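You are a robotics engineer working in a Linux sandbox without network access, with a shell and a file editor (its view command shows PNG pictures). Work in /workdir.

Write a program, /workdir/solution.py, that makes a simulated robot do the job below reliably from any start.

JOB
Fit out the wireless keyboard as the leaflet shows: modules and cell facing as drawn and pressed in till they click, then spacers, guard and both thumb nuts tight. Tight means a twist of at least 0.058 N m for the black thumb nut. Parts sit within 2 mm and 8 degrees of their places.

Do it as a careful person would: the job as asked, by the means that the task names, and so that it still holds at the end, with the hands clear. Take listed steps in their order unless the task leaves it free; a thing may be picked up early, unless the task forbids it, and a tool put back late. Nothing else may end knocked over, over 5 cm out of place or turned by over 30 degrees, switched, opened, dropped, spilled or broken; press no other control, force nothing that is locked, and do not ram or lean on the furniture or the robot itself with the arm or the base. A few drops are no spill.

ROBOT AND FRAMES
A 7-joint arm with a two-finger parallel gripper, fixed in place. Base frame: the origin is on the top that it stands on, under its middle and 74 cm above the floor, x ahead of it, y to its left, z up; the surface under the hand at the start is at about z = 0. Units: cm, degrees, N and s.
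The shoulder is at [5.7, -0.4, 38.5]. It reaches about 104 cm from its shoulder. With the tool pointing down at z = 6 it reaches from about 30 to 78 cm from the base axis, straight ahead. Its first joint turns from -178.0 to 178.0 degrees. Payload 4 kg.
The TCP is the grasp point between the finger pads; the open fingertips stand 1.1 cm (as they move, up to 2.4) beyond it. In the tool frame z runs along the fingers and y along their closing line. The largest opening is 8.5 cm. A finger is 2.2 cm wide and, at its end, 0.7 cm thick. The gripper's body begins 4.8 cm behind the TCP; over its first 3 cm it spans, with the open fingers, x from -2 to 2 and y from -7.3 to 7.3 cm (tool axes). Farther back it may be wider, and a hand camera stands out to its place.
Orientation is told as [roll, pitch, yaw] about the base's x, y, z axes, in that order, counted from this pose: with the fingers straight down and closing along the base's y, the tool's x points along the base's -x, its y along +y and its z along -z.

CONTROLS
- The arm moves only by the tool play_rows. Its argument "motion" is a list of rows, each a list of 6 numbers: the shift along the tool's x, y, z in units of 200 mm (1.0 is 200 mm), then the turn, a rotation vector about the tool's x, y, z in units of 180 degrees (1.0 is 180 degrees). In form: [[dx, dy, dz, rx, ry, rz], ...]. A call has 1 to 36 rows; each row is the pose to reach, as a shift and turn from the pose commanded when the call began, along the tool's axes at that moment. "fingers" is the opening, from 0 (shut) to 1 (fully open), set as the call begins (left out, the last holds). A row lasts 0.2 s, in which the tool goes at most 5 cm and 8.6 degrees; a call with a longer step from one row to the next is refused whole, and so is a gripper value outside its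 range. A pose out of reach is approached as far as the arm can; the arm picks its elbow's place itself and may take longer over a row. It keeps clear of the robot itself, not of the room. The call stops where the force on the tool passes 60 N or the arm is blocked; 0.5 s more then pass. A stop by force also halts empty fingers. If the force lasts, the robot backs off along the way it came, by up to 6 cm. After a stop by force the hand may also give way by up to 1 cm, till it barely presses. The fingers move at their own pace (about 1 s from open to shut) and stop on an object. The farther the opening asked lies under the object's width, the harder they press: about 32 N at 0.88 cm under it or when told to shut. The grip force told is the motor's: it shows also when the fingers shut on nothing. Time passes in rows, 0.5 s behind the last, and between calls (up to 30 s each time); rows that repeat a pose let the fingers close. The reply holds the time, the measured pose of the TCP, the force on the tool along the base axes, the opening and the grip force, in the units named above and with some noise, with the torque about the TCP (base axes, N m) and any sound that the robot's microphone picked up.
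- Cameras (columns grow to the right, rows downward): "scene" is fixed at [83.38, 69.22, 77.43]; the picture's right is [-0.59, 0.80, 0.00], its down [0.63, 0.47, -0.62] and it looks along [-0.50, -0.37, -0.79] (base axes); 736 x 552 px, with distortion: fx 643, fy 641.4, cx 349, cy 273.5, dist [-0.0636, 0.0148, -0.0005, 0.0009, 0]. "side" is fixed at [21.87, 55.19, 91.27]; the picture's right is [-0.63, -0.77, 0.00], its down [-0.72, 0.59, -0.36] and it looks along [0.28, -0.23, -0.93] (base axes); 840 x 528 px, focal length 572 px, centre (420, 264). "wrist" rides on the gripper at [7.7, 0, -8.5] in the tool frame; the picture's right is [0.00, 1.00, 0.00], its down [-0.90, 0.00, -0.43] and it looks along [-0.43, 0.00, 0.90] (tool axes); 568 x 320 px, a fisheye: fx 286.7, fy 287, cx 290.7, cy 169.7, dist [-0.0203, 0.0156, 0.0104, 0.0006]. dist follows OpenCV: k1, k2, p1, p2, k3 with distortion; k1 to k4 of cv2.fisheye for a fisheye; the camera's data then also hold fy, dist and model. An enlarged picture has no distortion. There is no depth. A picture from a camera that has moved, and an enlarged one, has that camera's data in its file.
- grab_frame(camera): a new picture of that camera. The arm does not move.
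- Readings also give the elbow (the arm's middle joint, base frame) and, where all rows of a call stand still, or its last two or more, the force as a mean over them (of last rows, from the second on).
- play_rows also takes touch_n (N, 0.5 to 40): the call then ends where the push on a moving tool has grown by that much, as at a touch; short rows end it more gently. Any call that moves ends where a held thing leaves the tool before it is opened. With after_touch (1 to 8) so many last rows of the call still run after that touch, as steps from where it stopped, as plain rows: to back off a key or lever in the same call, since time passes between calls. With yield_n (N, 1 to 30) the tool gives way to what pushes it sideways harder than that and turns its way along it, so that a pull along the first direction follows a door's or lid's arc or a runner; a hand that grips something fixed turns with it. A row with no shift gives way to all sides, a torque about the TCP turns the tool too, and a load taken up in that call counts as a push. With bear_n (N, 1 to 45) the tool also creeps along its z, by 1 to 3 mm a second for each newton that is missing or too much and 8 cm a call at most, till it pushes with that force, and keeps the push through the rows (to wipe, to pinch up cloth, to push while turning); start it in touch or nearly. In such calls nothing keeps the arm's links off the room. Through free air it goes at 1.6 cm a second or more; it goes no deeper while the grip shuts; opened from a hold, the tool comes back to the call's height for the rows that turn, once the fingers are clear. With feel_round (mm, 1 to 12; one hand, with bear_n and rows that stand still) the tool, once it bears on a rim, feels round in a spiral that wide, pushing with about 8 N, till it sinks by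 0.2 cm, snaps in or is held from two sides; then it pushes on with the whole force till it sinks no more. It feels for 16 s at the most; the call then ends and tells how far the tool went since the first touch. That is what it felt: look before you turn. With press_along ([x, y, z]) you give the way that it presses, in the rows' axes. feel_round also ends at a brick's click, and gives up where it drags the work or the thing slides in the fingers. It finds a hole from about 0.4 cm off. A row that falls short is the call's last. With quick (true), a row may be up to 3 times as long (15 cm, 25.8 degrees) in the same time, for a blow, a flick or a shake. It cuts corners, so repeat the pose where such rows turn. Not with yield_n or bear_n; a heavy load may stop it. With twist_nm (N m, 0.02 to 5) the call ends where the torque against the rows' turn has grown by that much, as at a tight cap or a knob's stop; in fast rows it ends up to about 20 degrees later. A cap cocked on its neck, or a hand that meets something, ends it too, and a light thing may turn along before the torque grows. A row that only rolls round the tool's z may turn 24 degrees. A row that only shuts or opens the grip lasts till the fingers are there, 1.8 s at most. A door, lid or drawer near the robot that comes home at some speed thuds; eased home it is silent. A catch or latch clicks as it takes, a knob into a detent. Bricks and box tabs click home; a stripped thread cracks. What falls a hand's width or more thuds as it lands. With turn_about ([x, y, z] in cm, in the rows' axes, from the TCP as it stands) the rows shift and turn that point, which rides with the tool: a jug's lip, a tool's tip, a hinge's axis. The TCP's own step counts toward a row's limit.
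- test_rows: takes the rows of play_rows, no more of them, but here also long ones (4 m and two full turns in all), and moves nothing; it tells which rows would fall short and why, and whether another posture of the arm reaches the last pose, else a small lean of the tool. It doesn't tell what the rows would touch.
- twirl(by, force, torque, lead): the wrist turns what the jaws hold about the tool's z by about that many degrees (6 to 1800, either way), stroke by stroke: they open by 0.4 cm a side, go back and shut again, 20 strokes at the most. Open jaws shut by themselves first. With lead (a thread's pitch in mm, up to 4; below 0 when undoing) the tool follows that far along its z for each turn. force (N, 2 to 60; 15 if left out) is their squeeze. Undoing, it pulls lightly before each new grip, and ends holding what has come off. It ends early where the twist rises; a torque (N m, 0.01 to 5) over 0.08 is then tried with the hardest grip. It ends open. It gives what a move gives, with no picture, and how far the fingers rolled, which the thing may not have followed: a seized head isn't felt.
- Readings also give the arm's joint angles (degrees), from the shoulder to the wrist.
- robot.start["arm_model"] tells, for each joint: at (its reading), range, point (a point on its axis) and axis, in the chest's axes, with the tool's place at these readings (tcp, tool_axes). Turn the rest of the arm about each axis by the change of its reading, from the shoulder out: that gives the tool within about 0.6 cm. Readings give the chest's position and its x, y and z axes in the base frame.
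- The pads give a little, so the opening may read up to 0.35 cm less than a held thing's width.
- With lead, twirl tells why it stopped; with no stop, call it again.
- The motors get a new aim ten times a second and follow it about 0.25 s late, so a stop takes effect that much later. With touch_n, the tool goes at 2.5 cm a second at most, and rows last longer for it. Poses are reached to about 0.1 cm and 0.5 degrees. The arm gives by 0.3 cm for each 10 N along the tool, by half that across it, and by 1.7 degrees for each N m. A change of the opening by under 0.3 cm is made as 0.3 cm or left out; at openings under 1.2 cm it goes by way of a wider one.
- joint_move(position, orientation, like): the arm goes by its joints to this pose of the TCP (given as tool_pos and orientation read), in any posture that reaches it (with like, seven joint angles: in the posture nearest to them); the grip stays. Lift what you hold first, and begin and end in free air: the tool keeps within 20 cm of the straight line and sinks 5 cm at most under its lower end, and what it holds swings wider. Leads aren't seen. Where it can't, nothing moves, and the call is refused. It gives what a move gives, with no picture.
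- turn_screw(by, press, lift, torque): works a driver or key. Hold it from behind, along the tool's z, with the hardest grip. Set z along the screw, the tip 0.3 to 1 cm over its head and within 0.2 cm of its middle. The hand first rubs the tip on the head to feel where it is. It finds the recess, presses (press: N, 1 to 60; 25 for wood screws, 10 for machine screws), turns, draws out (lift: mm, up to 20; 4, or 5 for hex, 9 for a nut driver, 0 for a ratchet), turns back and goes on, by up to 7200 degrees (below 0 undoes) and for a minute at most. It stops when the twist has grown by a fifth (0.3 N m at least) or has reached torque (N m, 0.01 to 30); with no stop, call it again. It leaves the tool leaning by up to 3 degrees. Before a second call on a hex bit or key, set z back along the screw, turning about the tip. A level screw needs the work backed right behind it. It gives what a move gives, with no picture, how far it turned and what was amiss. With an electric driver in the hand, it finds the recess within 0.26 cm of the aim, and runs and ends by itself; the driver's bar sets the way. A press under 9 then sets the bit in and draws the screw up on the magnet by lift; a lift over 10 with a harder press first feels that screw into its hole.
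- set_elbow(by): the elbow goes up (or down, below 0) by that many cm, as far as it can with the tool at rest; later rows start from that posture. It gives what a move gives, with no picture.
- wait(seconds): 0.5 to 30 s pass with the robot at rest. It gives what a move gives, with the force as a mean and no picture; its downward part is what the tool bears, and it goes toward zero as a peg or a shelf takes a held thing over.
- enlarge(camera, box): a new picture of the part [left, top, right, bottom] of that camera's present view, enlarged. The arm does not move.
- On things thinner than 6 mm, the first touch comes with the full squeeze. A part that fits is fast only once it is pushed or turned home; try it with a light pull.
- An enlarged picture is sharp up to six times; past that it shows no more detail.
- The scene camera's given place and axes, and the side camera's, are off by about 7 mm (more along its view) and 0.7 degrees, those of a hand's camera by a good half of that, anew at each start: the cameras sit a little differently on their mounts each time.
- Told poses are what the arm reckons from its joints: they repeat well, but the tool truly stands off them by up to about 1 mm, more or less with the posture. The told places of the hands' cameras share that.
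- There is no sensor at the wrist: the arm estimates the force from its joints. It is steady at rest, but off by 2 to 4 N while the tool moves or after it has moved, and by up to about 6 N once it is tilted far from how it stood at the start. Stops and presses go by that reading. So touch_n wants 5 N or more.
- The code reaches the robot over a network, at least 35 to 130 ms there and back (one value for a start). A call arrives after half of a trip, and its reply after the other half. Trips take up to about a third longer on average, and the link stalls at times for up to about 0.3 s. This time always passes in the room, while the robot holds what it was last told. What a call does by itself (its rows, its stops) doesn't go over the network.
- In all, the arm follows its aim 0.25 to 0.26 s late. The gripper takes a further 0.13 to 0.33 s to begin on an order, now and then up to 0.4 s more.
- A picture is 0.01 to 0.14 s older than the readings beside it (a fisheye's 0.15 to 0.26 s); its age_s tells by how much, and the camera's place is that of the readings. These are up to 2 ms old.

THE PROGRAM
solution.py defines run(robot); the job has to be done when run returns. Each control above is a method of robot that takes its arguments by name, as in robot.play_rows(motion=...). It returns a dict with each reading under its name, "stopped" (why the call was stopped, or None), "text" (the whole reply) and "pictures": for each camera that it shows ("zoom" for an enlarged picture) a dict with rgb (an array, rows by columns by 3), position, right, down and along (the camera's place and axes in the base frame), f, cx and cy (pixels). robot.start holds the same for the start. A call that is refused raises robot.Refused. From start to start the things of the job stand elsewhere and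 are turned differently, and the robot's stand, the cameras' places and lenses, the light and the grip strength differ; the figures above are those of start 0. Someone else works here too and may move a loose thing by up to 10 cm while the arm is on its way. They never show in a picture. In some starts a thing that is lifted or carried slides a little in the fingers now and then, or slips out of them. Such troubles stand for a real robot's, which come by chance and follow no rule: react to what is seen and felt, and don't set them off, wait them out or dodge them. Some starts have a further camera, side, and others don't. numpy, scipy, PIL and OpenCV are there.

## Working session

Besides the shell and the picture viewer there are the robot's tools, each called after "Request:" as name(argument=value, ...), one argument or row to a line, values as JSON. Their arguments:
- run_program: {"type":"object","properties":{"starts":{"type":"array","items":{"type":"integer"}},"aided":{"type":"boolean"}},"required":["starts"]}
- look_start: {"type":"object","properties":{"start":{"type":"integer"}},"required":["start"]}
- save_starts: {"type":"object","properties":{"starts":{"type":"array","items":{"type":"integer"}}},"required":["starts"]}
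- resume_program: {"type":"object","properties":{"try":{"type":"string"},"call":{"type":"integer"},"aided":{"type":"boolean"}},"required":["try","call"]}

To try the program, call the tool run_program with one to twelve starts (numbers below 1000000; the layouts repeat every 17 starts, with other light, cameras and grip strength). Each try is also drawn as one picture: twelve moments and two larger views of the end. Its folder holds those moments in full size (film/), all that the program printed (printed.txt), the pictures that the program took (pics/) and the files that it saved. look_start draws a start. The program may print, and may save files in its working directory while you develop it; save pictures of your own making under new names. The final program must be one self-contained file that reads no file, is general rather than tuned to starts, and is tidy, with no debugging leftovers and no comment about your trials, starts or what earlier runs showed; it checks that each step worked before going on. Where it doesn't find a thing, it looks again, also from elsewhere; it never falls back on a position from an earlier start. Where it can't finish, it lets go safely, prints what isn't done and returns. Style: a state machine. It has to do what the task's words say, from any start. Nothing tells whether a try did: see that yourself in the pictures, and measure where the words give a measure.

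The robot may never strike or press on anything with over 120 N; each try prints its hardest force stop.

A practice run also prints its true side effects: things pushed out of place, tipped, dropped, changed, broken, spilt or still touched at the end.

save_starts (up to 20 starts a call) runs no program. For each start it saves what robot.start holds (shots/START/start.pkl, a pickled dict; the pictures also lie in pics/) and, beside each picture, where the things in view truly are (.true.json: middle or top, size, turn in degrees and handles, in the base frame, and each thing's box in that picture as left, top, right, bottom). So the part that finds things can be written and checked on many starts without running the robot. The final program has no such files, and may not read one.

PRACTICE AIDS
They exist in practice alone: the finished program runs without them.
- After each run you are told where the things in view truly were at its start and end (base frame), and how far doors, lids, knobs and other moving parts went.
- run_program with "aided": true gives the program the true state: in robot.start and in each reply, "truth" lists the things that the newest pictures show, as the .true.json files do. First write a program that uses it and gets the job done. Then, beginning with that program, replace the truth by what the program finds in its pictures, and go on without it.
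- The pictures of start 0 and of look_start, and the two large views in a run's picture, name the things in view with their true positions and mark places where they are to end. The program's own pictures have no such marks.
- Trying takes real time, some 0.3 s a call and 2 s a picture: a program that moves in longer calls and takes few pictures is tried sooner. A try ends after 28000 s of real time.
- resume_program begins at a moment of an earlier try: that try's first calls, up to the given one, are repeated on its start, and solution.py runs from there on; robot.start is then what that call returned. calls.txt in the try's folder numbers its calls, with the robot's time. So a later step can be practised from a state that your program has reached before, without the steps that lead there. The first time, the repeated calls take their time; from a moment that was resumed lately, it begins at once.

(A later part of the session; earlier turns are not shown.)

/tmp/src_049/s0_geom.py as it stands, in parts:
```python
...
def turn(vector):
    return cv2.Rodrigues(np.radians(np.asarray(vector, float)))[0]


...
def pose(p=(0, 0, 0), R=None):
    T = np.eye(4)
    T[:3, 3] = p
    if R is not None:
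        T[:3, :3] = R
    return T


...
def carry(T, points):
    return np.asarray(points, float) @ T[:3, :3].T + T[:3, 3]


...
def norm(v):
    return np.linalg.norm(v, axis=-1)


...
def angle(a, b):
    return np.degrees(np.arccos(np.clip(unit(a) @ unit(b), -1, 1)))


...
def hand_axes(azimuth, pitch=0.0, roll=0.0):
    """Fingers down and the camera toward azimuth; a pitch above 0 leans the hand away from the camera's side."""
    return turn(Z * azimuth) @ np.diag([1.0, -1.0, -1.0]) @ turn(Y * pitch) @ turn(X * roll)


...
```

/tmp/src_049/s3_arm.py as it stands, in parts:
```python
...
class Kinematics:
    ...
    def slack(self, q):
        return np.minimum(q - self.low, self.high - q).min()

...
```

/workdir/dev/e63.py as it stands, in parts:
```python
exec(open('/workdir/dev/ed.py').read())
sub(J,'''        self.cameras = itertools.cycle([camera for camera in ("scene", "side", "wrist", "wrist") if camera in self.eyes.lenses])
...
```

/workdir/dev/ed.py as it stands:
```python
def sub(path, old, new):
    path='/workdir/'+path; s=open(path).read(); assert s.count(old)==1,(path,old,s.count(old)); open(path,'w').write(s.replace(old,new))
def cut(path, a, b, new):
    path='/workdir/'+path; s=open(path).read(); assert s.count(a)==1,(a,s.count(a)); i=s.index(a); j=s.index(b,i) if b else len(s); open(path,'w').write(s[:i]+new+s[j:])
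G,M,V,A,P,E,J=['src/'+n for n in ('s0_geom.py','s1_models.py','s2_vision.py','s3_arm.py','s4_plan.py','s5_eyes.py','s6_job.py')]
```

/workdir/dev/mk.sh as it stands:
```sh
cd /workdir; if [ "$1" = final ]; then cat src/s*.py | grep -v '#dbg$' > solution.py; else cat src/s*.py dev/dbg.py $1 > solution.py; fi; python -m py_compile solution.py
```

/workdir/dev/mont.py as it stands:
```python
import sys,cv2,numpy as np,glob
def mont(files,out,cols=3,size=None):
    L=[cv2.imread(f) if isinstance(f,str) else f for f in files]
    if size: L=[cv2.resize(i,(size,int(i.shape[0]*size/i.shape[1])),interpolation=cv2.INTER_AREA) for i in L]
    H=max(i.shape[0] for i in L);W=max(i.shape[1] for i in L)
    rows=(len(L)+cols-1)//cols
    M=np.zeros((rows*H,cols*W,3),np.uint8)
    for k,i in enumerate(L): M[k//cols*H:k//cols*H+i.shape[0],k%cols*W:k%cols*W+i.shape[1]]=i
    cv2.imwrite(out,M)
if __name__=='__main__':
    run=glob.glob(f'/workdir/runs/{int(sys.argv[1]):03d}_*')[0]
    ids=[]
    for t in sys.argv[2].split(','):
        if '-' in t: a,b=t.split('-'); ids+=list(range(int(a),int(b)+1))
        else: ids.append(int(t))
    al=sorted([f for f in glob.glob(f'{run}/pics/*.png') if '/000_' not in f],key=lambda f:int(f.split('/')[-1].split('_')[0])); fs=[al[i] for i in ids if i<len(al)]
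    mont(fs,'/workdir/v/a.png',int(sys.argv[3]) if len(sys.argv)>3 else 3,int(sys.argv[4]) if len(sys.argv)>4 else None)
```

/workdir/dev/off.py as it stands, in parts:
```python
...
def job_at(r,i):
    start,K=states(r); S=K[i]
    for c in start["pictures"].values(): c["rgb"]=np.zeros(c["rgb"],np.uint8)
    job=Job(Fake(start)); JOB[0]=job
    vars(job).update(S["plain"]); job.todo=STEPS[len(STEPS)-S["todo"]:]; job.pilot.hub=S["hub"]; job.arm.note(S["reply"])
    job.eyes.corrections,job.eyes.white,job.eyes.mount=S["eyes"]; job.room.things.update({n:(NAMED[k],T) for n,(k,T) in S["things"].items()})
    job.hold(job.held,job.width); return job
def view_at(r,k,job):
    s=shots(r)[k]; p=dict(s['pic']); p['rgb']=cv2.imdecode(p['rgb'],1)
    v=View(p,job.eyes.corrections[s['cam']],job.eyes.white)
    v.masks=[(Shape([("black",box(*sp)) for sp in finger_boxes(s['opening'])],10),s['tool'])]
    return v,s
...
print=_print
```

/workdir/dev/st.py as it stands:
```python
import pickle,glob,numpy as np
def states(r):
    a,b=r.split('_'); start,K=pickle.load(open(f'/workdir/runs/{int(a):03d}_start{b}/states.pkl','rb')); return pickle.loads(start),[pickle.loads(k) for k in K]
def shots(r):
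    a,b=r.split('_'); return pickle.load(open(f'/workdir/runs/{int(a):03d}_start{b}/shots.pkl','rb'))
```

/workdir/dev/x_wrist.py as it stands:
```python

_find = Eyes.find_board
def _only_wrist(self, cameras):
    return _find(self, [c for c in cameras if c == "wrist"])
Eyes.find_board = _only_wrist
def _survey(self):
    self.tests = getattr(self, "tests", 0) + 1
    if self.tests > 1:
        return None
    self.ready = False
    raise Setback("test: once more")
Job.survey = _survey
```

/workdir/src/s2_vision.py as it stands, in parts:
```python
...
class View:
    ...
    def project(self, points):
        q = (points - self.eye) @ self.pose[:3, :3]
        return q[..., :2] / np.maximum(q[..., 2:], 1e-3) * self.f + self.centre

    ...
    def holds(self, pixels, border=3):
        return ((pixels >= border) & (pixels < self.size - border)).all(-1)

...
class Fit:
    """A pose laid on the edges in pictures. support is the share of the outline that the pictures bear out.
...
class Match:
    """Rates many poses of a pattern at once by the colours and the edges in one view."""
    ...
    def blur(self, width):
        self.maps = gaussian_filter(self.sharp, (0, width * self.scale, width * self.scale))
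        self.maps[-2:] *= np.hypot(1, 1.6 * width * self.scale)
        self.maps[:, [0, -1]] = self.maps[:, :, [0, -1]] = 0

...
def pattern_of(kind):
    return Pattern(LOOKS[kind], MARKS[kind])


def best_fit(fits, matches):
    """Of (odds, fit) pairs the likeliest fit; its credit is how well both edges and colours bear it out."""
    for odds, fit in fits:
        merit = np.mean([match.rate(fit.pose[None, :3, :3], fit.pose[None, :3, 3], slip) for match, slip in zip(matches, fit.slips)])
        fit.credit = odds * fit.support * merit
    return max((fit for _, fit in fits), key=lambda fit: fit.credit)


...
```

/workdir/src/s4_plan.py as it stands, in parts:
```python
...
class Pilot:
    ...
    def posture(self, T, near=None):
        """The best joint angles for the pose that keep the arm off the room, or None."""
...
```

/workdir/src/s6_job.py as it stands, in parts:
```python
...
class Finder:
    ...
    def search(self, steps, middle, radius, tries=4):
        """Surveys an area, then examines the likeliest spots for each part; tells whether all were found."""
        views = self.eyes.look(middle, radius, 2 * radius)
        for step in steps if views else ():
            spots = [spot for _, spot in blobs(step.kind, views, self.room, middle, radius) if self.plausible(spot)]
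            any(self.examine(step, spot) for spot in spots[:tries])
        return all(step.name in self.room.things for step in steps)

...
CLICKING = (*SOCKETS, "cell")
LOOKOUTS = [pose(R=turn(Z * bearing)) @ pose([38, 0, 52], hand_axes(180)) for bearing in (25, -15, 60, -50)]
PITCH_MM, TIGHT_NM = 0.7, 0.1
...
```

```bash
cd /workdir && grep -h "board\|kit \[" runs/055_*/log.txt | grep -v "==" ; cat > dev/t62.py <<'EOF'
exec(open('/workdir/dev/off.py').read())
job=job_at('55_152',1)
k=job.pilot.kinematics; print(k.low,k.high,k.upper,k.fore,k.wrist)
for r in (30,34,38,42,46):
  for z in (36,40,44,48,52):
    for pitch in (0,-10,10,20):
        T=pose([r,0,z],hand_axes(180,pitch)); q=job.pilot.posture(T)
        if q is not None and pitch in(0,10,-10): print(r,z,pitch,q.round(),round(k.slack(q)))
EOF
python dev/t62.py
```

```text
!! find_kit: no camera shows the kit board
   board wrist score 0.86 [44.5 33.   0. ] 180.0
   kit [44.94 33.16 -0.  ] 179.84
   board wrist score 0.86 [44.5 32.5  0. ] 180.0
   kit [44.93 33.16  0.03] 179.77
!! find_kit: no camera shows the kit board
   board wrist score 0.88 [38.5 44.5  0. ] 90.0
   kit [38.15 44.99 -0.02] 89.9
   board wrist score 0.46 [38.  44.5  0. ] 90.0
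!! find_kit: no camera shows the kit board
   board wrist score 0.87 [38.  44.5  0. ] 90.0
   kit [38.16 44.98  0.02] 90.05
!! find_kit: no camera shows the kit board
   board wrist score 0.89 [48. 16.  0.] 44.0
   kit [48.15 15.51  0.02] 45.02
   board wrist score 0.87 [48.  15.5  0. ] 44.0
   kit [48.15 15.52  0.01] 45.09
!! find_kit: no camera shows the kit board
   board wrist score 0.89 [55.5  8.5  0. ] 46.0
   kit [55.21  8.45  0.06] 45.08
   board wrist score 0.89 [55.  9.  0.] 44.0
   kit [55.2   8.45  0.04] 45.05
!! find_kit: no camera shows the kit board
   board wrist score 0.90 [32.  44.5  0. ] 90.0
   kit [33.15 44.99  0.  ] 90.22
   board wrist score 0.46 [32.5 44.5  0. ] 90.0
!! find_kit: no camera shows the kit board
   board wrist score 0.91 [33. 45.  0.] 90.0
   kit [33.15 44.99 -0.  ] 90.35
!! find_kit: no camera shows the kit board
   board wrist score 0.89 [44.5  3.5  0. ] 44.0
   kit [44.66  4.89  0.03] 44.91
   board wrist score 0.88 [44.5  5.   0. ] 44.0
   kit [44.66  4.88  0.02] 45.06
[-175. -126. -175.    2. -175. -117. -175.] [175. 126. 175. 145. 175. 117. 175.] 42.08839430352577 31.448253276751768 [ -0.02  -0.02 -30.95]
30 36 0 [ 52. -11.  45. 122.   8.  65. 169.] 6
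30 36 -10 [ -28.  -14.  -20.  127.   -7.   56. -169.] 6
30 40 0 [ 57. -15.  45. 116.  11.  74. 164.] 11
30 40 -10 [ -30.  -17.  -20.  121.   -8.   65. -167.] 8
30 44 0 [ 62. -17.  45. 110.  12.  83. 160.] 15
30 44 -10 [ -32.  -19.  -20.  114.   -9.   73. -166.] 9
30 48 0 [ 66. -19.  45. 103.  13.  91. 158.] 17
30 48 -10 [ -34.  -19.  -20.  107.   -9.   81. -165.] 10
30 52 -10 [ -35.  -19.  -20.  100.   -9.   88. -165.] 10
34 36 -10 [ 55. -14.  45. 125.  14.  56. 163.] 12
34 40 -10 [ 61. -18.  45. 119.  17.  65. 158.] 17
34 44 -10 [ 67. -22.  45. 112.  20.  75. 153.] 22
34 48 -10 [ 73. -24.  45. 105.  22.  84. 150.] 25
38 36 10 [-35.  17. -45. 101.  11.  76. 167.] 8
38 48 -10 [ 56. -12.  45. 101.  10.  78. 168.] 7
38 52 -10 [ 57. -12.  45.  94.  11.  85. 168.] 7
42 36 0 [-36.  15. -45. 103.  11.  67. 168.] 7
42 36 10 [-32.  23. -45.  95.  14.  79. 164.] 11
42 40 10 [-32.  21. -45.  89.  13.  86. 166.] 9
42 44 10 [-32.  19. -45.  84.  11.  92. 167.] 8
42 48 10 [-31.  19. -45.  77.  11.  99. 167.] 8
42 52 10 [-30.  19. -45.  69.  11. 107. 168.] 7
46 36 0 [-33.  21. -45.  97.  16.  69. 164.] 11
46 36 -10 [-38.  13. -45. 106.  12.  55. 168.] 7
46 36 10 [-29.  29. -45.  87.  18.  82. 162.] 13
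46 40 0 [-33.  19. -45.  91.  13.  76. 167.] 8
46 40 10 [-29.  27. -45.  82.  16.  89. 164.] 11
46 44 0 [-33.  17. -45.  85.  12.  83. 168.] 7
46 44 10 [  29.   23.   45.   78.  -13.   95. -165.] 10
46 48 0 [-33.  17. -45.  78.  12.  90. 169.] 6
46 48 10 [  28.   22.   45.   71.  -13.  102. -166.] 9
46 52 0 [-31.  17. -45.  71.  12.  97. 169.] 6
46 52 10 [  26.   22.   45.   63.  -13.  110. -166.] 7
```

```bash
cd /workdir && python - <<'EOF'
exec(open('/workdir/dev/ed.py').read())
sub(J,"pose([38, 0, 52], hand_axes(180)) for bearing in (25, -15, 60, -50)]","pose([38, 0, 50], hand_axes(150)) for bearing in (30, -10, 65, -45)]")
EOF
cat > dev/t62.py <<'EOF'
exec(open('/workdir/dev/off.py').read())
for r in ('55_152','55_150','55_160'):
  for i in (0,1,3):
    job=job_at(r,i)
    for T in LOOKOUTS:
        q=job.pilot.posture(T,job.arm.joints); print(r,i,None if q is None else q.round())
EOF
python dev/t62.py; sh dev/mk.sh dev/x_wrist.py
```

```text
55_152 0 [ 35.   2.   0.  87.  -0.  91. 145.]
55_152 0 [-12.   1.   0.  88.  -0.  91. 152.]
55_152 0 [ 73.   6.   0.  83.  -0.  91. 142.]
55_152 0 [-52.   4.   0.  86.  -0.  91. 157.]
55_152 1 [ 35.   2.   0.  87.  -0.  91. 145.]
55_152 1 [-12.   1.   0.  88.  -0.  91. 152.]
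55_152 1 [ 73.   6.   0.  83.  -0.  91. 142.]
55_152 1 [-52.   4.   0.  86.  -0.  91. 157.]
55_152 3 [ 35.   2.   0.  87.  -0.  91. 145.]
55_152 3 [-12.   1.   0.  88.  -0.  91. 152.]
55_152 3 [ 73.   6.   0.  83.  -0.  91. 142.]
55_152 3 [-52.   4.   0.  86.  -0.  91. 157.]
55_150 0 [ 35.   2.   0.  87.  -0.  91. 145.]
55_150 0 [-12.   1.   0.  88.  -0.  91. 152.]
55_150 0 [ 74.   6.   0.  83.  -0.  91. 141.]
55_150 0 [-52.   4.   0.  86.  -0.  91. 157.]
55_150 1 [ 35.   2.   0.  87.  -0.  91. 145.]
55_150 1 [-12.   1.   0.  88.  -0.  91. 152.]
55_150 1 [ 74.   6.   0.  83.  -0.  91. 141.]
55_150 1 [-52.   4.   0.  86.  -0.  91. 157.]
55_150 3 [ 35.   2.   0.  87.  -0.  91. 145.]
55_150 3 [-12.   1.   0.  88.  -0.  91. 152.]
55_150 3 [ 74.   6.   0.  83.  -0.  91. 141.]
55_150 3 [-52.   4.   0.  86.  -0.  91. 157.]
55_160 0 [ 35.   2.   0.  87.  -0.  91. 145.]
55_160 0 [-12.   1.   0.  88.  -0.  91. 152.]
55_160 0 [ 74.   6.   0.  83.  -0.  91. 141.]
55_160 0 [-52.   4.   0.  86.  -0.  91. 157.]
55_160 1 [ 35.   2.   0.  87.  -0.  91. 145.]
55_160 1 [-12.   1.   0.  88.  -0.  91. 152.]
55_160 1 [ 74.   6.   0.  83.  -0.  91. 141.]
55_160 1 [-52.   4.   0.  86.  -0.  91. 157.]
55_160 3 [ 35.   2.   0.  87.  -0.  91. 145.]
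55_160 3 [-12.   1.   0.  88.  -0.  91. 152.]
55_160 3 [ 74.   6.   0.  83.  -0.  91. 141.]
55_160 3 [-52.   4.   0.  86.  -0.  91. 157.]
```

Request:
run_program(
  starts=[150,152,155,160],
)

```text
start 150: the program ran to its end; ended at 128 s after 66 calls; force stops 0; side effects: none; picture: runs/056_start150/film.png
truly, at the start (base frame, cm): clear guard plate middle [45.0, 24.7, 1.9], turned 180.0 degrees; brass spacer middle [25.4, 43.3, 2.0], turned -25.0 degrees; brass spacer middle [24.1, 25.0, 2.0], turned -142.0 degrees; blue controller module middle [58.7, 24.9, 1.6], turned -118.0 degrees; red radio module middle [67.8, 44.2, 1.6], turned -46.0 degrees; purple display module middle [65.5, 27.1, 1.6], turned 32.0 degrees; green cell middle [59.2, 40.8, 1.7], turned 109.0 degrees; black thumb nut middle [22.4, 19.0, 0.8], turned -77.0 degrees; black thumb nut middle [29.3, 38.2, 1.7], turned 167.0 degrees
truly, at the end (base frame, cm): clear guard plate middle [45.0, 24.7, 1.9], turned 180.0 degrees; brass spacer middle [25.4, 43.3, 2.0], turned -25.0 degrees; brass spacer middle [24.1, 25.0, 2.0], turned -142.0 degrees; blue controller module middle [58.7, 24.9, 1.6], turned -118.0 degrees; red radio module middle [67.8, 44.2, 1.6], turned -46.0 degrees; purple display module middle [65.5, 27.1, 1.6], turned 32.0 degrees; green cell middle [59.2, 40.8, 1.7], turned 109.0 degrees; black thumb nut middle [22.4, 19.0, 0.8], turned -77.0 degrees; black thumb nut middle [29.3, 38.2, 1.7], turned 167.0 degrees; wireless keyboard middle [45.0, 37.4, 3.0], turned 180.0 degrees; green kit board middle [45.0, 33.2, 1.0], turned 180.0 degrees; leaflet middle [53.5, 6.8, 13.3], turned 173.0 degrees
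find_kit: no camera shows the kit board
_survey: test: once more

start 152: the program ran to its end; ended at 151 s after 66 calls; force stops 0; side effects: none; picture: runs/056_start152/film.png
truly, at the start (base frame, cm): clear guard plate middle [42.2, 21.4, 1.9], turned 45.0 degrees; brass spacer middle [53.8, 31.3, 2.0], turned 65.0 degrees; brass spacer middle [62.5, 27.9, 2.0], turned 46.0 degrees; blue controller module middle [36.8, -2.0, 1.6], turned 94.0 degrees; red radio module middle [41.8, -4.7, 1.6], turned -50.0 degrees; purple display module middle [33.7, -7.8, 1.6], turned 166.0 degrees; green cell middle [45.9, -0.8, 1.7], turned -124.0 degrees; black thumb nut middle [67.7, 24.8, 1.7], turned -55.0 degrees; black thumb nut middle [54.4, 37.5, 1.7], turned -10.0 degrees; wireless keyboard middle [51.2, 12.5, 3.0], turned 45.0 degrees; green kit board middle [48.2, 15.4, 1.0], turned 45.0 degrees; leaflet middle [26.3, 29.9, 13.3], turned 45.0 degrees
truly, at the end (base frame, cm): clear guard plate middle [42.2, 21.4, 1.9], turned 45.0 degrees; brass spacer middle [53.8, 31.3, 2.0], turned 65.0 degrees; brass spacer middle [62.5, 27.9, 2.0], turned 46.0 degrees; blue controller module middle [36.8, -2.0, 1.6], turned 94.0 degrees; red radio module middle [41.8, -4.7, 1.6], turned -50.0 degrees; purple display module middle [33.7, -7.8, 1.6], turned 166.0 degrees; green cell middle [45.9, -0.8, 1.7], turned -124.0 degrees; black thumb nut middle [67.7, 24.8, 1.7], turned -55.0 degrees; black thumb nut middle [54.4, 37.5, 1.7], turned -10.0 degrees; wireless keyboard middle [51.2, 12.5, 3.0], turned 45.0 degrees; green kit board middle [48.2, 15.4, 1.0], turned 45.0 degrees; leaflet middle [26.3, 29.9, 13.3], turned 45.0 degrees
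find_kit: no camera shows the kit board
_survey: test: once more

start 155: the program ran to its end; ended at 143 s after 66 calls; force stops 0; side effects: none; picture: runs/056_start155/film.png
truly, at the start (base frame, cm): clear guard plate middle [49.3, 14.4, 1.9], turned 45.0 degrees; brass spacer middle [56.1, 28.6, 0.5], turned 21.0 degrees; brass spacer middle [80.4, 17.6, 2.0], turned 76.0 degrees; blue controller module middle [38.3, -6.3, 1.6], turned 161.0 degrees; red radio module middle [52.7, -13.8, 0.6], turned 138.0 degrees; purple display module middle [44.6, -6.9, 1.6], turned 55.0 degrees; green cell middle [45.8, -0.8, 1.7], turned -146.0 degrees; black thumb nut middle [67.2, 31.1, 1.7], turned -34.0 degrees; black thumb nut middle [69.8, 25.0, 1.7], turned -58.0 degrees; leaflet middle [37.0, 27.3, 13.3], turned 43.0 degrees; green kit board middle [55.3, 8.4, 1.0], turned 45.0 degrees; wireless keyboard middle [58.3, 5.4, 3.0], turned 45.0 degrees
truly, at the end (base frame, cm): clear guard plate middle [49.3, 14.4, 1.9], turned 45.0 degrees; brass spacer middle [56.1, 28.6, 0.5], turned 21.0 degrees; brass spacer middle [80.4, 17.6, 2.0], turned 76.0 degrees; blue controller module middle [38.3, -6.3, 1.6], turned 161.0 degrees; red radio module middle [52.7, -13.8, 0.6], turned 138.0 degrees; purple display module middle [44.6, -6.9, 1.6], turned 55.0 degrees; green cell middle [45.8, -0.8, 1.7], turned -146.0 degrees; black thumb nut middle [67.2, 31.1, 1.7], turned -34.0 degrees; black thumb nut middle [69.8, 25.0, 1.7], turned -58.0 degrees; wireless keyboard middle [58.3, 5.4, 3.0], turned 45.0 degrees; green kit board middle [55.3, 8.4, 1.0], turned 45.0 degrees; leaflet middle [37.0, 27.3, 13.3], turned 43.0 degrees
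find_kit: no camera shows the kit board
_survey: test: once more

start 160: the program ran to its end; ended at 146 s after 66 calls; force stops 0; side effects: none; picture: runs/056_start160/film.png
truly, at the start (base frame, cm): clear guard plate middle [24.7, 45.0, 1.9], turned 90.0 degrees; brass spacer middle [43.0, 61.8, 2.0], turned -100.0 degrees; brass spacer middle [45.6, 70.0, 1.0], turned -52.0 degrees; blue controller module middle [19.2, 29.9, 0.5], turned 170.0 degrees; red radio module middle [43.2, 25.3, 1.6], turned 80.0 degrees; purple display module middle [26.9, 31.1, 1.6], turned -166.0 degrees; green cell middle [42.0, 29.8, 1.7], turned -86.0 degrees; black thumb nut middle [20.2, 67.9, 0.8], turned -90.0 degrees; black thumb nut middle [23.2, 62.1, 1.7], turned -14.0 degrees; leaflet middle [7.3, 48.2, 13.3], turned 92.0 degrees
truly, at the end (base frame, cm): clear guard plate middle [24.7, 45.0, 1.9], turned 90.0 degrees; brass spacer middle [43.0, 61.8, 2.0], turned -100.0 degrees; brass spacer middle [45.6, 70.0, 1.0], turned -52.0 degrees; blue controller module middle [19.2, 29.9, 0.5], turned 170.0 degrees; red radio module middle [43.2, 25.3, 1.6], turned 80.0 degrees; purple display module middle [26.9, 31.1, 1.6], turned -166.0 degrees; green cell middle [42.0, 29.8, 1.7], turned -86.0 degrees; black thumb nut middle [20.2, 67.9, 0.8], turned -90.0 degrees; black thumb nut middle [23.2, 62.1, 1.7], turned -14.0 degrees; wireless keyboard middle [37.4, 45.0, 3.0], turned 90.0 degrees; green kit board middle [33.2, 45.0, 1.0], turned 90.0 degrees; leaflet middle [7.3, 48.2, 13.3], turned 92.0 degrees
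find_kit: no camera shows the kit board
_survey: test: once more
```

```bash
cd /workdir && sh dev/mk.sh && grep -h "board\|kit \[" runs/056_*/log.txt | grep -v "==" | head -8; cat > dev/margins.py <<'EOF'
import sys,glob,re,collections
import numpy as np
D=collections.defaultdict(list)
for n in sys.argv[1:]:
    for run in sorted(glob.glob(f'/workdir/runs/{int(n):03d}_*')):
        r=run.split('/')[-1].replace('start','')
        for l in open(run+'/log.txt'):
            m=re.search(r'== \[(\d+)\] call \d+ (\w+) (.*?) t=',l)
            if m: st,state,cur=m[1],m[2],m[3].replace('left ','').replace('right ','')
            for key in ('hover','held','stands','keyboard','leaflet'):
                m=re.search(key+r' support ([\d.]+)',l)
                if m: D[key,cur if key not in('leaflet',) else ''].append((float(m[1]),r+':'+st))
            m=re.search(r'examine (.*?): credit ([-\d.]+) support ([\d.]+)',l)
            if m: D['examine',m[1].replace('left ','').replace('right ','')].append((round(float(m[2])*float(m[3]),2),r+':'+st))
for k in sorted(D):
    v=sorted(D[k]); a=np.array([x for x,_ in v])
    print(k,len(v),'med %.2f p10 %.2f'%(np.median(a),np.percentile(a,10)),' '.join(f'{x}@{r}' for x,r in v[:5]))
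EOF
python dev/margins.py 52 53 54
```

```text
!! find_kit: no camera shows the kit board
   board wrist score 0.87 [45. 33.  0.] 180.0
   kit [44.93 33.15  0.04] 179.79
   board wrist score 0.90 [45. 33.  0.] 180.0
   kit [44.95 33.15  0.02] 179.78
!! find_kit: no camera shows the kit board
   board wrist score 0.89 [48.5 16.   0. ] 44.0
   kit [48.15 15.52 -0.02] 45.03
('examine', 'blue module') 65 med 4.02 p10 2.38 -0.0@053_151:16 0.34@053_154:6 0.56@053_160:9 0.61@052_146:6 1.09@054_163:11
('examine', 'cell') 43 med 2.97 p10 2.41 2.15@052_147:2 2.17@052_142:2 2.32@052_148:2 2.38@053_159:2 2.4@053_152:38
('examine', 'guard') 36 med 27.86 p10 25.22 23.56@052_142:2 23.64@053_151:2 24.94@052_143:2 25.11@053_161:2 25.33@053_160:2
('examine', 'purple module') 73 med 3.29 p10 2.47 -0.0@052_147:31 1.22@053_158:2 1.58@052_141:2 1.72@053_161:2 2.32@053_155:2
('examine', 'red module') 58 med 2.73 p10 0.71 -0.01@053_156:2 0.0@052_139:2 0.32@052_148:15 0.42@052_148:2 0.47@052_148:18
('examine', 'spacer') 94 med 1.38 p10 0.92 -0.05@053_152:50 -0.0@053_156:41 -0.0@054_166:2 -0.0@054_166:2 0.67@054_166:2
('examine', 'thumb nut') 118 med 1.01 p10 -0.00 -0.04@054_168:2 -0.03@052_143:2 -0.03@052_143:2 -0.03@052_143:89 -0.02@052_143:89
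('held', 'blue module') 158 med 0.88 p10 0.77 0.24@054_163:10 0.33@054_163:8 0.67@053_151:12 0.7@053_160:7 0.71@053_160:13
('held', 'cell') 123 med 0.79 p10 0.72 0.66@054_169:28 0.68@053_152:35 0.68@054_162:33 0.68@054_170:39 0.69@052_147:40
('held', 'guard') 108 med 0.75 p10 0.62 0.5@052_138:64 0.51@052_148:66 0.53@052_142:52 0.54@052_147:64 0.56@053_155:64
('held', 'purple module') 164 med 0.81 p10 0.72 0.42@054_167:23 0.55@052_147:27 0.61@054_167:24 0.66@054_167:26 0.68@052_139:28
('held', 'red module') 148 med 0.72 p10 0.60 0.33@053_158:12 0.4@053_158:14 0.52@052_148:28 0.54@053_151:25 0.55@052_142:14
('held', 'spacer') 241 med 0.94 p10 0.85 0.45@054_172:52 0.6@053_153:45 0.66@053_153:47 0.73@052_139:44 0.75@054_172:59
('held', 'thumb nut') 262 med 0.63 p10 0.55 0.44@053_151:78 0.44@053_151:78 0.45@053_158:76 0.47@053_157:79 0.47@054_167:71
('hover', 'blue module') 64 med 0.94 p10 0.80 0.03@053_151:14 0.08@053_154:4 0.75@053_151:11 0.76@052_143:7 0.77@053_151:8
('hover', 'cell') 43 med 0.81 p10 0.71 0.65@052_147:40 0.69@052_141:34 0.7@053_158:35 0.7@053_159:28 0.71@053_156:31
('hover', 'guard') 36 med 0.82 p10 0.71 0.65@052_138:62 0.66@054_162:58 0.7@053_155:62 0.71@052_142:50 0.71@053_153:59
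('hover', 'purple module') 72 med 0.92 p10 0.50 0.02@052_147:29 0.35@052_144:23 0.35@052_144:35 0.36@052_144:26 0.36@052_144:29
('hover', 'red module') 56 med 0.91 p10 0.79 0.54@054_163:23 0.62@052_145:12 0.68@052_148:16 0.69@053_153:15 0.73@054_162:14
('hover', 'spacer') 90 med 0.92 p10 0.78 0.05@053_156:39 0.18@053_158:43 0.45@052_141:42 0.65@052_139:49 0.73@052_145:42
('hover', 'thumb nut') 98 med 0.63 p10 0.56 0.02@054_163:74 0.26@052_143:75 0.28@052_143:72 0.29@052_143:69 0.48@052_141:74
('keyboard', 'blue module') 36 med 0.89 p10 0.85 0.83@052_139:9 0.84@052_147:9 0.85@052_138:6 0.85@052_145:6 0.85@053_151:19
('keyboard', 'cell') 37 med 0.90 p10 0.87 0.86@053_150:36 0.87@052_139:36 0.87@052_143:36 0.87@052_147:42 0.87@053_152:41
('keyboard', 'guard') 36 med 0.53 p10 0.47 0.38@053_152:67 0.39@052_147:64 0.44@054_167:61 0.47@052_148:66 0.47@054_164:61
('keyboard', 'purple module') 36 med 0.94 p10 0.92 0.9@053_150:28 0.91@053_155:28 0.92@052_142:22 0.92@052_147:34 0.92@052_148:36
('keyboard', 'red module') 37 med 0.95 p10 0.92 0.9@054_162:16 0.92@052_139:17 0.92@053_154:20 0.92@054_169:14 0.92@054_171:17
('keyboard', 'spacer') 72 med 0.90 p10 0.80 0.74@052_139:44 0.74@052_148:52 0.75@054_164:47 0.77@052_138:47 0.8@052_143:47
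('keyboard', 'thumb nut') 74 med 0.70 p10 0.58 0.52@052_139:65 0.54@052_147:74 0.55@054_167:71 0.56@052_142:59 0.56@053_151:89
('leaflet', '') 36 med 0.85 p10 0.78 0.76@052_142:1 0.76@052_148:1 0.77@052_139:1 0.77@054_167:1 0.78@052_138:1
('stands', 'blue module') 64 med 0.91 p10 0.89 0.88@054_170:12 0.88@054_172:9 0.89@052_142:7 0.89@052_144:7 0.89@052_147:12
('stands', 'cell') 72 med 0.70 p10 0.57 0.51@052_144:54 0.53@052_142:33 0.53@053_156:36 0.53@054_172:46 0.54@052_149:42
('stands', 'guard') 36 med 0.80 p10 0.74 0.68@052_142:54 0.72@054_170:70 0.73@054_172:73 0.74@053_154:63 0.74@054_167:63
('stands', 'purple module') 47 med 0.84 p10 0.74 0.67@052_148:39 0.68@054_166:31 0.71@052_142:23 0.71@052_142:25 0.73@052_143:31
('stands', 'red module') 67 med 0.89 p10 0.85 0.81@052_142:17 0.83@052_142:15 0.83@054_167:18 0.83@054_167:20 0.84@054_166:21
('stands', 'spacer') 72 med 0.89 p10 0.83 0.71@054_170:56 0.73@052_148:61 0.76@052_142:40 0.76@054_165:50 0.81@053_159:40
('stands', 'thumb nut') 72 med 0.67 p10 0.58 0.48@053_158:88 0.54@054_169:74 0.55@052_139:76 0.56@053_157:74 0.56@053_161:76
```

```bash
cd /workdir && grep -A8 "\[78\]" runs/053_start151/log.txt | cut -c1-160; grep -A6 "\[76\]" runs/053_start158/log.txt | cut -c1-160; grep -A4 "\[88\]" runs/053_start158/log.txt | cut -c1-160; grep -A3 "\[15\]" runs/052_start148/log.txt | cut -c1-160; grep -A2 "\[9\]" runs/053_start160/log.txt | cut -c1-160;  grep -A12 "\[8\]" runs/054_start163/log.txt | cut -c1-160; cat dev/pics.py
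```

```text
   == [78] call 513 line_up left thumb nut t=957 (pic 108)
   held support 0.44 [-0.01 -0.    0.01  0.    0.25  0.03] (pic 109)
   held support 0.44 [ 0.02 -0.   -0.01  0.03  0.6  -0.03] (pic 110)
   keyboard support 0.80 [-0.01  0.02  0.  ] [-0.01 -0.02  0.    0.    0.01  0.12]
   == [79] call 520 set_down left thumb nut t=966
   touch True landing 0.42 [-0.04 -0.    0.43 -0.04  0.08  0.03]
   == [80] call 521 tighten left thumb nut t=968
   twirl 720.0 None 7.74
   twirl 720.0 None 7.61
   == [76] call 523 line_up left thumb nut t=898 (pic 110)
   held support 0.45 [-0.   -0.    0.   -0.02 -0.76 -0.07] (pic 111)
   held support 0.50 [-0.   -0.    0.   -0.05  0.37  0.02] (pic 112)
   keyboard support 0.66 [-0.02 -0.01  0.02] [ 0.02 -0.02  0.02  0.   -0.01 -0.04]
   == [77] call 531 set_down left thumb nut t=907
   touch True landing 0.42 [-0.03  0.04  0.41 -0.28  0.15 -0.32]
   == [78] call 532 tighten left thumb nut t=909
   == [88] call 580 check right thumb nut t=1368 (pic 123)
   stands support 0.48 [-0.   -0.    0.02  0.1   0.04 -0.43]
   == [89] call 582 end_step right thumb nut t=1370
   == [90] call 582 begin_step  t=1370
   == [91] call 582 finish  t=1370
   == [15] call 164 locate red module t=297 (pic 43) (pic 44)
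   examine red module: credit 0.48 support 0.66 tilt 90 yaw 92 [37.76 -5.52  1.81] 1
   == [16] call 170 pick red module t=304
   grasp width 1.2 open 2.3 lean 0 work 9.0 cost 9.48 (pic 45)
   == [9] call 150 locate blue module t=288 (pic 41) (pic 42)
   examine blue module: credit 0.81 support 0.69 tilt 74 yaw -179 [26.12 60.96  2.61] 2
   == [10] call 161 pick blue module t=306
   == [8] call 124 pick blue module t=223
   grasp width 3.6 open 4.7 lean 0 work 9.0 cost 9.44 (pic 37)
   hover support 0.92 [ 0.   -0.02 -0.    0.06 -0.05  0.01]
   shut 1.25 26.0 (pic 38)
   held support 0.33 [ -0.37  -0.06   0.12   0.26 -19.65  -0.14]
!! pick: the blue module was not made out between the fingers
   == [9] call 134 recover blue module t=249
   == [10] call 136 lay_down blue module t=254
   lay work 6.0 then 3.29 lean 10 [16.    0.    1.82] 12 (pic 39)
   held support 0.24 [ 0.02 -0.07  0.   -0.12 -0.11  0.32]
   touched 0.23
   == [11] call 145 locate blue module t=278 (pic 40) (pic 41)
   examine blue module: credit 1.27 support 0.86 tilt 74 yaw 21 [67.29 20.08  2.63] 2
"""python dev/pics.py RUN_START ids [cols] [size]: montage of the debug pictures"""
import sys,pickle,glob,cv2,numpy as np
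sys.path.insert(0,'/workdir/dev')
from mont import mont
def ids(s):
    out=[]
    for t in s.split(','):
        if '-' in t: a,b=t.split('-'); out+=list(range(int(a),int(b)+1))
        else: out.append(int(t))
    return out
if __name__=='__main__':
    L=[]
    specs=[a for a in sys.argv[1:] if ':' in a]; rest=[int(a) for a in sys.argv[1:] if ':' not in a]
    for spec in specs:
        r,i=spec.split(':'); a,b=r.split('_')
        S=pickle.load(open(f'/workdir/runs/{int(a):03d}_start{b}/shots.pkl','rb'))
        for k in ids(i):
            im=cv2.imdecode(S[k]['pic']['rgb'],1)[:,:,::-1].copy(); cv2.putText(im,f'{r}:{k}',(5,25),0,0.9,(0,255,255),2); L.append(im)
    mont(L,'/workdir/v/a.png',rest[0] if rest else 4,rest[1] if len(rest)>1 else 400)
```

```bash
cd /workdir && python dev/pics.py 53_151:108,109 53_158:110,123 53_154:34,35 52_148:43,44 4 400
```

```text
(no output)
```

View /workdir/v/a.png

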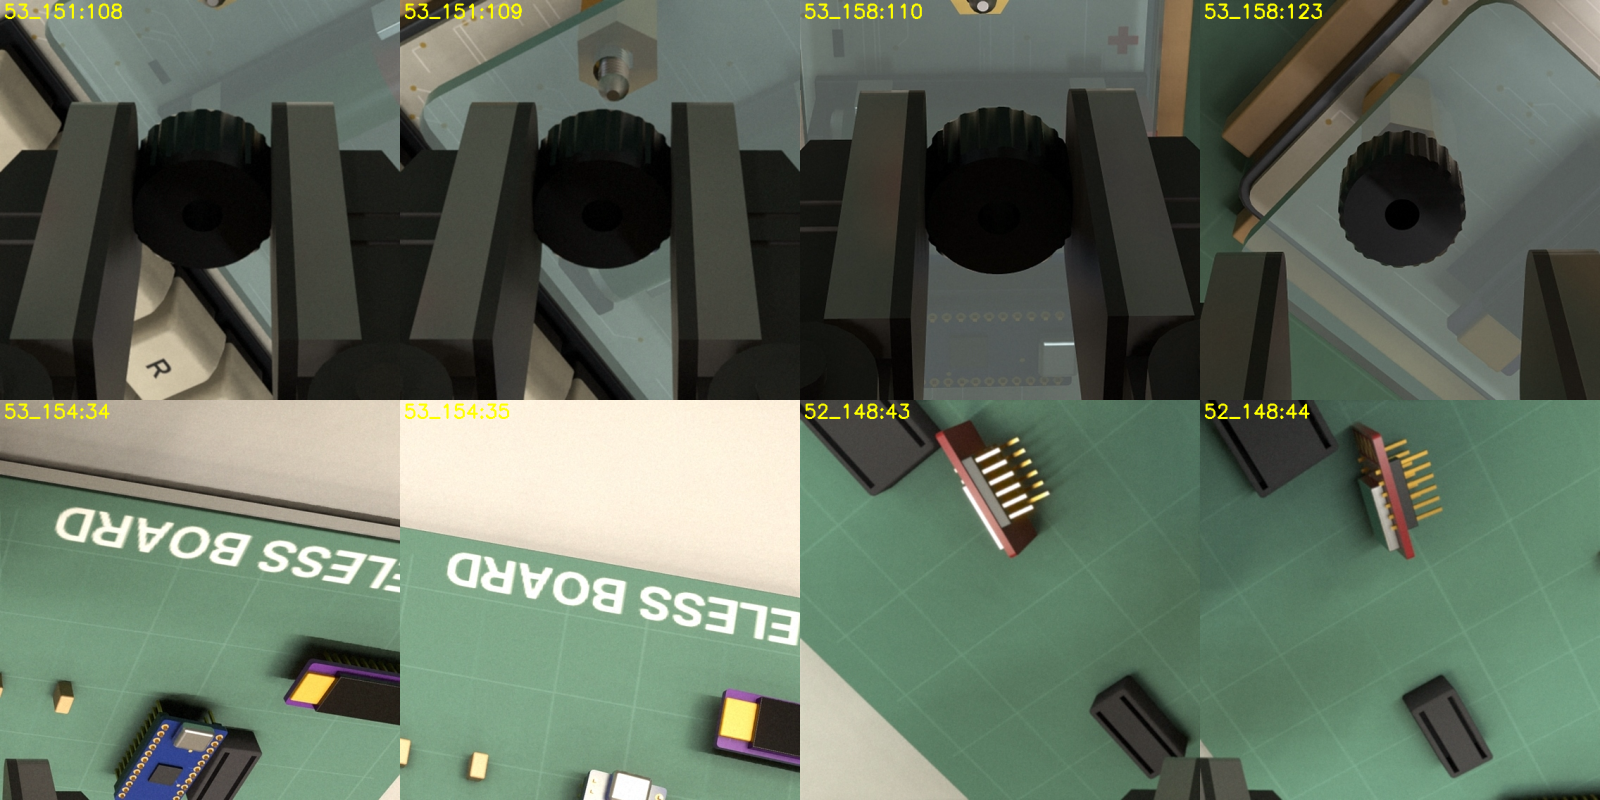

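```bash
cd /workdir && cat dev/st.py && cat > dev/t63.py <<'EOF'
exec(open('/workdir/dev/off.py').read())
import re,time
part=int(sys.argv[1])
for d in sorted(glob.glob('/workdir/runs/0[45]*_start*/'))[part::2]:
    m=re.search(r'(\d+)_start(\d+)',d); r=f'{int(m[1])}_{m[2]}'
    if int(m[1]) not in (49,50,52,53,54): continue
    start,K=states(r); last=[]; job=None
    for line in open(d+'log.txt').read().split('\n'):
        m=re.search(r'== \[(\d+)\] call \d+ (\w+) (.*?) t=',line)
        if m: state=int(m[1])
        m=re.search(r'examine (\w+ module|cell): credit ([-\d.]+) support ([\d.]+).*?\[\s*([-\d.]+)\s+([-\d.]+)\s+([-\d.]+)',line)
        if m and float(m[2])*float(m[3])>0.17:
            job=job_at(r,state+1); name=m[1]; kind=name.split()[0]
            if name in job.room.things:
                S,T=job.room.things[name]
                if norm(T[:2,3]-[float(m[4]),float(m[5])])<0.05:
                    views=[view_at(r,k,job)[0] for k in last[-2:]]
                    matches=[Match(pattern_of(kind),v,T[:3,3],S.radius+1) for v in views]
                    for mm in matches: mm.blur(0.025*S.bulk)
                    c=[best_fit([(1,Fit(S,G,views,(8,6,4,3,2),(1,1,.1,2,2,20)))],matches) for G in (T,T@pose(R=turn(Z*180)))]
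                    inside=min(v.holds(v.project(carry(T,S.corners))).mean() for v in views)
                    print(r,state,last[-2],kind,f'{c[1].credit/c[0].credit:.2f} sup {c[0].support:.2f} {c[1].support:.2f} cred {c[0].credit:.2f} tilt {angle(T[:3,2],Z):.0f} inside {inside:.2f}',flush=True)
        last+=[int(p) for p in re.findall(r'\(pic (\d+)\)',line)]
EOF
(python dev/t63.py 0 > /tmp/a0 & python dev/t63.py 1 > /tmp/a1; wait); cat /tmp/a0 /tmp/a1 | wc -l; cat /tmp/a0 /tmp/a1 | sort -k5 -n -r | head -30; echo; cat /tmp/a0 /tmp/a1 | awk '$NF<1' | wc -l;  cat /tmp/a0 /tmp/a1 | awk '$NF<1' | head -20
```

```text
import pickle,glob,numpy as np
def states(r):
    a,b=r.split('_'); start,K=pickle.load(open(f'/workdir/runs/{int(a):03d}_start{b}/states.pkl','rb')); return pickle.loads(start),[pickle.loads(k) for k in K]
def shots(r):
    a,b=r.split('_'); return pickle.load(open(f'/workdir/runs/{int(a):03d}_start{b}/shots.pkl','rb'))
378
53_153 2 29 purple 2.00 sup 0.55 0.89 cred 1.77 tilt 180 inside 1.00
53_153 25 55 purple 1.31 sup 0.49 0.63 cred 2.30 tilt 180 inside 1.00
50_129 2 25 blue 1.07 sup 0.86 0.87 cred 3.49 tilt 173 inside 1.00
53_151 10 40 blue 1.01 sup 0.76 0.75 cred 3.51 tilt 173 inside 1.00
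54_170 25 55 purple 1.00 sup 0.80 0.78 cred 4.38 tilt 180 inside 1.00
53_160 6 36 blue 1.00 sup 0.68 0.67 cred 2.90 tilt 173 inside 1.00
52_145 2 29 purple 1.00 sup 0.68 0.67 cred 3.17 tilt 180 inside 1.00
49_121 2 27 red 1.00 sup 0.81 0.82 cred 3.42 tilt 180 inside 1.00
54_170 2 29 purple 0.99 sup 0.92 0.92 cred 4.30 tilt 180 inside 1.00
52_143 2 31 blue 0.99 sup 0.83 0.84 cred 3.34 tilt 173 inside 1.00
50_129 2 29 purple 0.99 sup 0.74 0.75 cred 2.69 tilt 180 inside 1.00
50_126 6 36 blue 0.99 sup 0.80 0.80 cred 4.41 tilt 173 inside 1.00
54_163 33 64 purple 0.98 sup 0.93 0.95 cred 4.58 tilt 180 inside 1.00
54_163 2 29 purple 0.98 sup 0.91 0.92 cred 3.92 tilt 180 inside 1.00
54_163 2 25 blue 0.98 sup 0.87 0.88 cred 3.50 tilt 173 inside 1.00
53_155 2 27 red 0.98 sup 0.79 0.79 cred 3.01 tilt 180 inside 1.00
54_172 2 27 red 0.97 sup 0.80 0.80 cred 3.22 tilt 180 inside 1.00
50_129 28 60 purple 0.97 sup 0.92 0.93 cred 4.63 tilt 180 inside 1.00
50_128 2 29 purple 0.97 sup 0.86 0.86 cred 4.70 tilt 180 inside 1.00
49_119 25 54 purple 0.97 sup 0.91 0.89 cred 3.94 tilt 180 inside 1.00
54_163 7 35 blue 0.96 sup 0.90 0.90 cred 4.93 tilt 154 inside 1.00
54_162 4 30 purple 0.96 sup 0.85 0.84 cred 3.99 tilt 180 inside 1.00
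50_130 2 29 purple 0.96 sup 0.85 0.86 cred 3.83 tilt 180 inside 1.00
52_146 28 60 purple 0.95 sup 0.78 0.79 cred 4.12 tilt 180 inside 1.00
52_138 2 27 red 0.95 sup 0.85 0.85 cred 3.43 tilt 180 inside 1.00
49_119 2 29 purple 0.95 sup 0.67 0.67 cred 3.30 tilt 180 inside 1.00
52_147 2 29 purple 0.93 sup 0.78 0.79 cred 3.49 tilt 180 inside 1.00
50_136 25 54 purple 0.93 sup 0.81 0.80 cred 4.56 tilt 180 inside 1.00
50_126 2 25 blue 0.92 sup 0.88 0.88 cred 3.32 tilt 173 inside 1.00
53_151 7 35 blue 0.91 sup 0.78 0.76 cred 1.93 tilt 145 inside 0.56

3
53_151 7 35 blue 0.91 sup 0.78 0.76 cred 1.93 tilt 145 inside 0.56
53_152 2 31 cell 0.40 sup 0.85 0.66 cred 4.26 tilt 23 inside 0.98
53_154 6 34 blue -2.07 sup 0.57 0.42 cred 0.14 tilt 0 inside 0.09
```

```bash
cd /workdir && cat /tmp/a0 /tmp/a1 | awk '$12<60 || $4=="cell"' | sort -k5 -n -r | head -14; echo; cat /tmp/a0 /tmp/a1 | awk '$12>=60 && $12<140 && $4!="cell"' | sort -k5 -n -r | head; grep -A14 "\[25\]" runs/053_start153/log.txt | cut -c1-150; grep  "purple module: c" runs/053_start153/log.txt
```

```text
52_147 2 27 red 0.91 sup 0.59 0.72 cred 1.39 tilt 0 inside 1.00
54_162 4 28 red 0.64 sup 0.81 0.74 cred 3.39 tilt 9 inside 1.00
49_117 2 33 red 0.63 sup 0.78 0.70 cred 3.27 tilt 0 inside 1.00
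50_131 2 29 red 0.62 sup 0.65 0.63 cred 0.69 tilt 45 inside 1.00
54_164 2 27 red 0.61 sup 0.87 0.81 cred 2.33 tilt 0 inside 1.00
52_145 2 27 red 0.60 sup 0.83 0.72 cred 2.49 tilt 8 inside 1.00
50_132 2 27 red 0.60 sup 0.84 0.75 cred 4.01 tilt 0 inside 1.00
54_169 2 25 blue 0.59 sup 0.94 0.87 cred 5.57 tilt 0 inside 1.00
54_164 17 48 red 0.58 sup 0.86 0.76 cred 2.91 tilt 0 inside 1.00
53_156 6 38 blue 0.58 sup 0.86 0.76 cred 4.74 tilt 0 inside 1.00
52_149 2 27 red 0.58 sup 0.84 0.75 cred 4.08 tilt 0 inside 1.00
52_138 14 43 red 0.58 sup 0.82 0.72 cred 3.25 tilt 0 inside 1.00
50_130 2 27 red 0.58 sup 0.84 0.77 cred 2.56 tilt 0 inside 1.00
49_121 14 42 red 0.58 sup 0.84 0.75 cred 3.23 tilt 0 inside 1.00

49_123 2 29 purple 0.75 sup 0.79 0.74 cred 1.69 tilt 70 inside 1.00
52_140 2 29 purple 0.61 sup 0.90 0.78 cred 3.43 tilt 70 inside 1.00
53_157 2 29 purple 0.58 sup 0.88 0.74 cred 3.25 tilt 70 inside 1.00
52_148 15 43 red 0.54 sup 0.62 0.64 cred 0.44 tilt 90 inside 1.00
52_148 18 48 red 0.51 sup 0.77 0.70 cred 0.60 tilt 90 inside 1.00
53_160 9 41 blue 0.46 sup 0.75 0.65 cred 0.72 tilt 74 inside 1.00
52_146 6 36 blue 0.43 sup 0.76 0.70 cred 0.85 tilt 74 inside 1.00
52_148 22 52 red 0.37 sup 0.75 0.67 cred 1.01 tilt 81 inside 1.00
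50_126 9 41 blue 0.36 sup 0.75 0.69 cred 0.86 tilt 74 inside 1.00
50_129 6 36 blue 0.16 sup 0.77 0.71 cred 0.74 tilt 74 inside 1.00
   == [25] call 230 locate purple module t=398 (pic 55) (pic 56)
   examine purple module: credit 4.59 support 0.81 tilt 180 yaw 90 [26.41 32.72  1.31] 2
   == [26] call 236 pick purple module t=403
   grasp width 1.4 open 2.5 lean 60 work 2.6 cost 4.24 (pic 57)
   hover support 0.92 [0.01 0.01 0.   0.02 0.06 0.03]
   floor felt; spare 0.07 growth 0.02 change -0.03
   shut 1.39 39.5 (pic 58)
   held support 0.92 [ 0.05 -0.01 -0.04  0.01 -0.23  0.62]
   == [27] call 250 lay_down purple module t=431
   lay work 2.6 then 0.02 lean 43 [20.    0.5   1.88] 1 (pic 59)
   held support 0.85 [-0.    0.    0.   -0.07 -0.05  0.07]
   == [28] call 258 locate purple module t=448 (pic 60) (pic 61)
   examine purple module: credit 4.38 support 0.93 tilt 0 yaw 60 [25.43 32.44  1.87] 1
   == [29] call 266 pick purple module t=461
   grasp width 1.4 open 2.5 lean 0 work 0.0 cost 0.01 (pic 62)
   examine purple module: credit 3.60 support 0.90 tilt 180 yaw 94 [66.56 18.64  0.3 ] 2 (pic 31) (pic 32)
   examine purple module: credit 4.59 support 0.81 tilt 180 yaw 90 [26.41 32.72  1.31] 2
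   examine purple module: credit 4.38 support 0.93 tilt 0 yaw 60 [25.43 32.44  1.87] 1
```

```bash
cd /workdir && grep "red module: c" runs/052_start147/log.txt runs/050_start131/log.txt runs/052_start148/log.txt; python dev/pics.py 52_147:27,28 50_131:29,30 52_148:27,28 53_151:35,36 4 400
```

```text
runs/052_start147/log.txt:   examine red module: credit 2.47 support 0.81 tilt 0 yaw 76 [30.55  5.3   1.85] 2 (pic 29) (pic 30)
runs/052_start147/log.txt:   examine red module: credit 3.68 support 0.80 tilt 0 yaw 120 [38.45  7.07  1.88] 1
runs/050_start131/log.txt:   examine red module: credit -0.04 support 0.15 tilt 73 yaw -75 [47.72 -3.16  1.43] 1 (pic 29) (pic 30)
runs/050_start131/log.txt:   examine red module: credit 0.63 support 0.66 tilt 45 yaw -141 [ 31.52 -11.33   1.06] 2 (pic 31) (pic 32)
runs/050_start131/log.txt:   examine red module: credit 3.66 support 0.86 tilt 0 yaw -119 [37.95 -8.93  1.93] 1
runs/052_start148/log.txt:   examine red module: credit 0.57 support 0.74 tilt 45 yaw -141 [ 31.52 -11.35   1.03] 1 (pic 29) (pic 30)
runs/052_start148/log.txt:   examine red module: credit 0.48 support 0.66 tilt 90 yaw 92 [37.76 -5.52  1.81] 1
runs/052_start148/log.txt:   examine red module: credit 0.61 support 0.77 tilt 90 yaw 142 [40.71 -3.89  1.81] 1
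runs/052_start148/log.txt:   examine red module: credit 1.04 support 0.78 tilt 81 yaw -86 [41.26 -3.81  1.8 ] 1
runs/052_start148/log.txt:   examine red module: credit 3.35 support 0.73 tilt 0 yaw -60 [41.87 -2.92  1.92] 1
```

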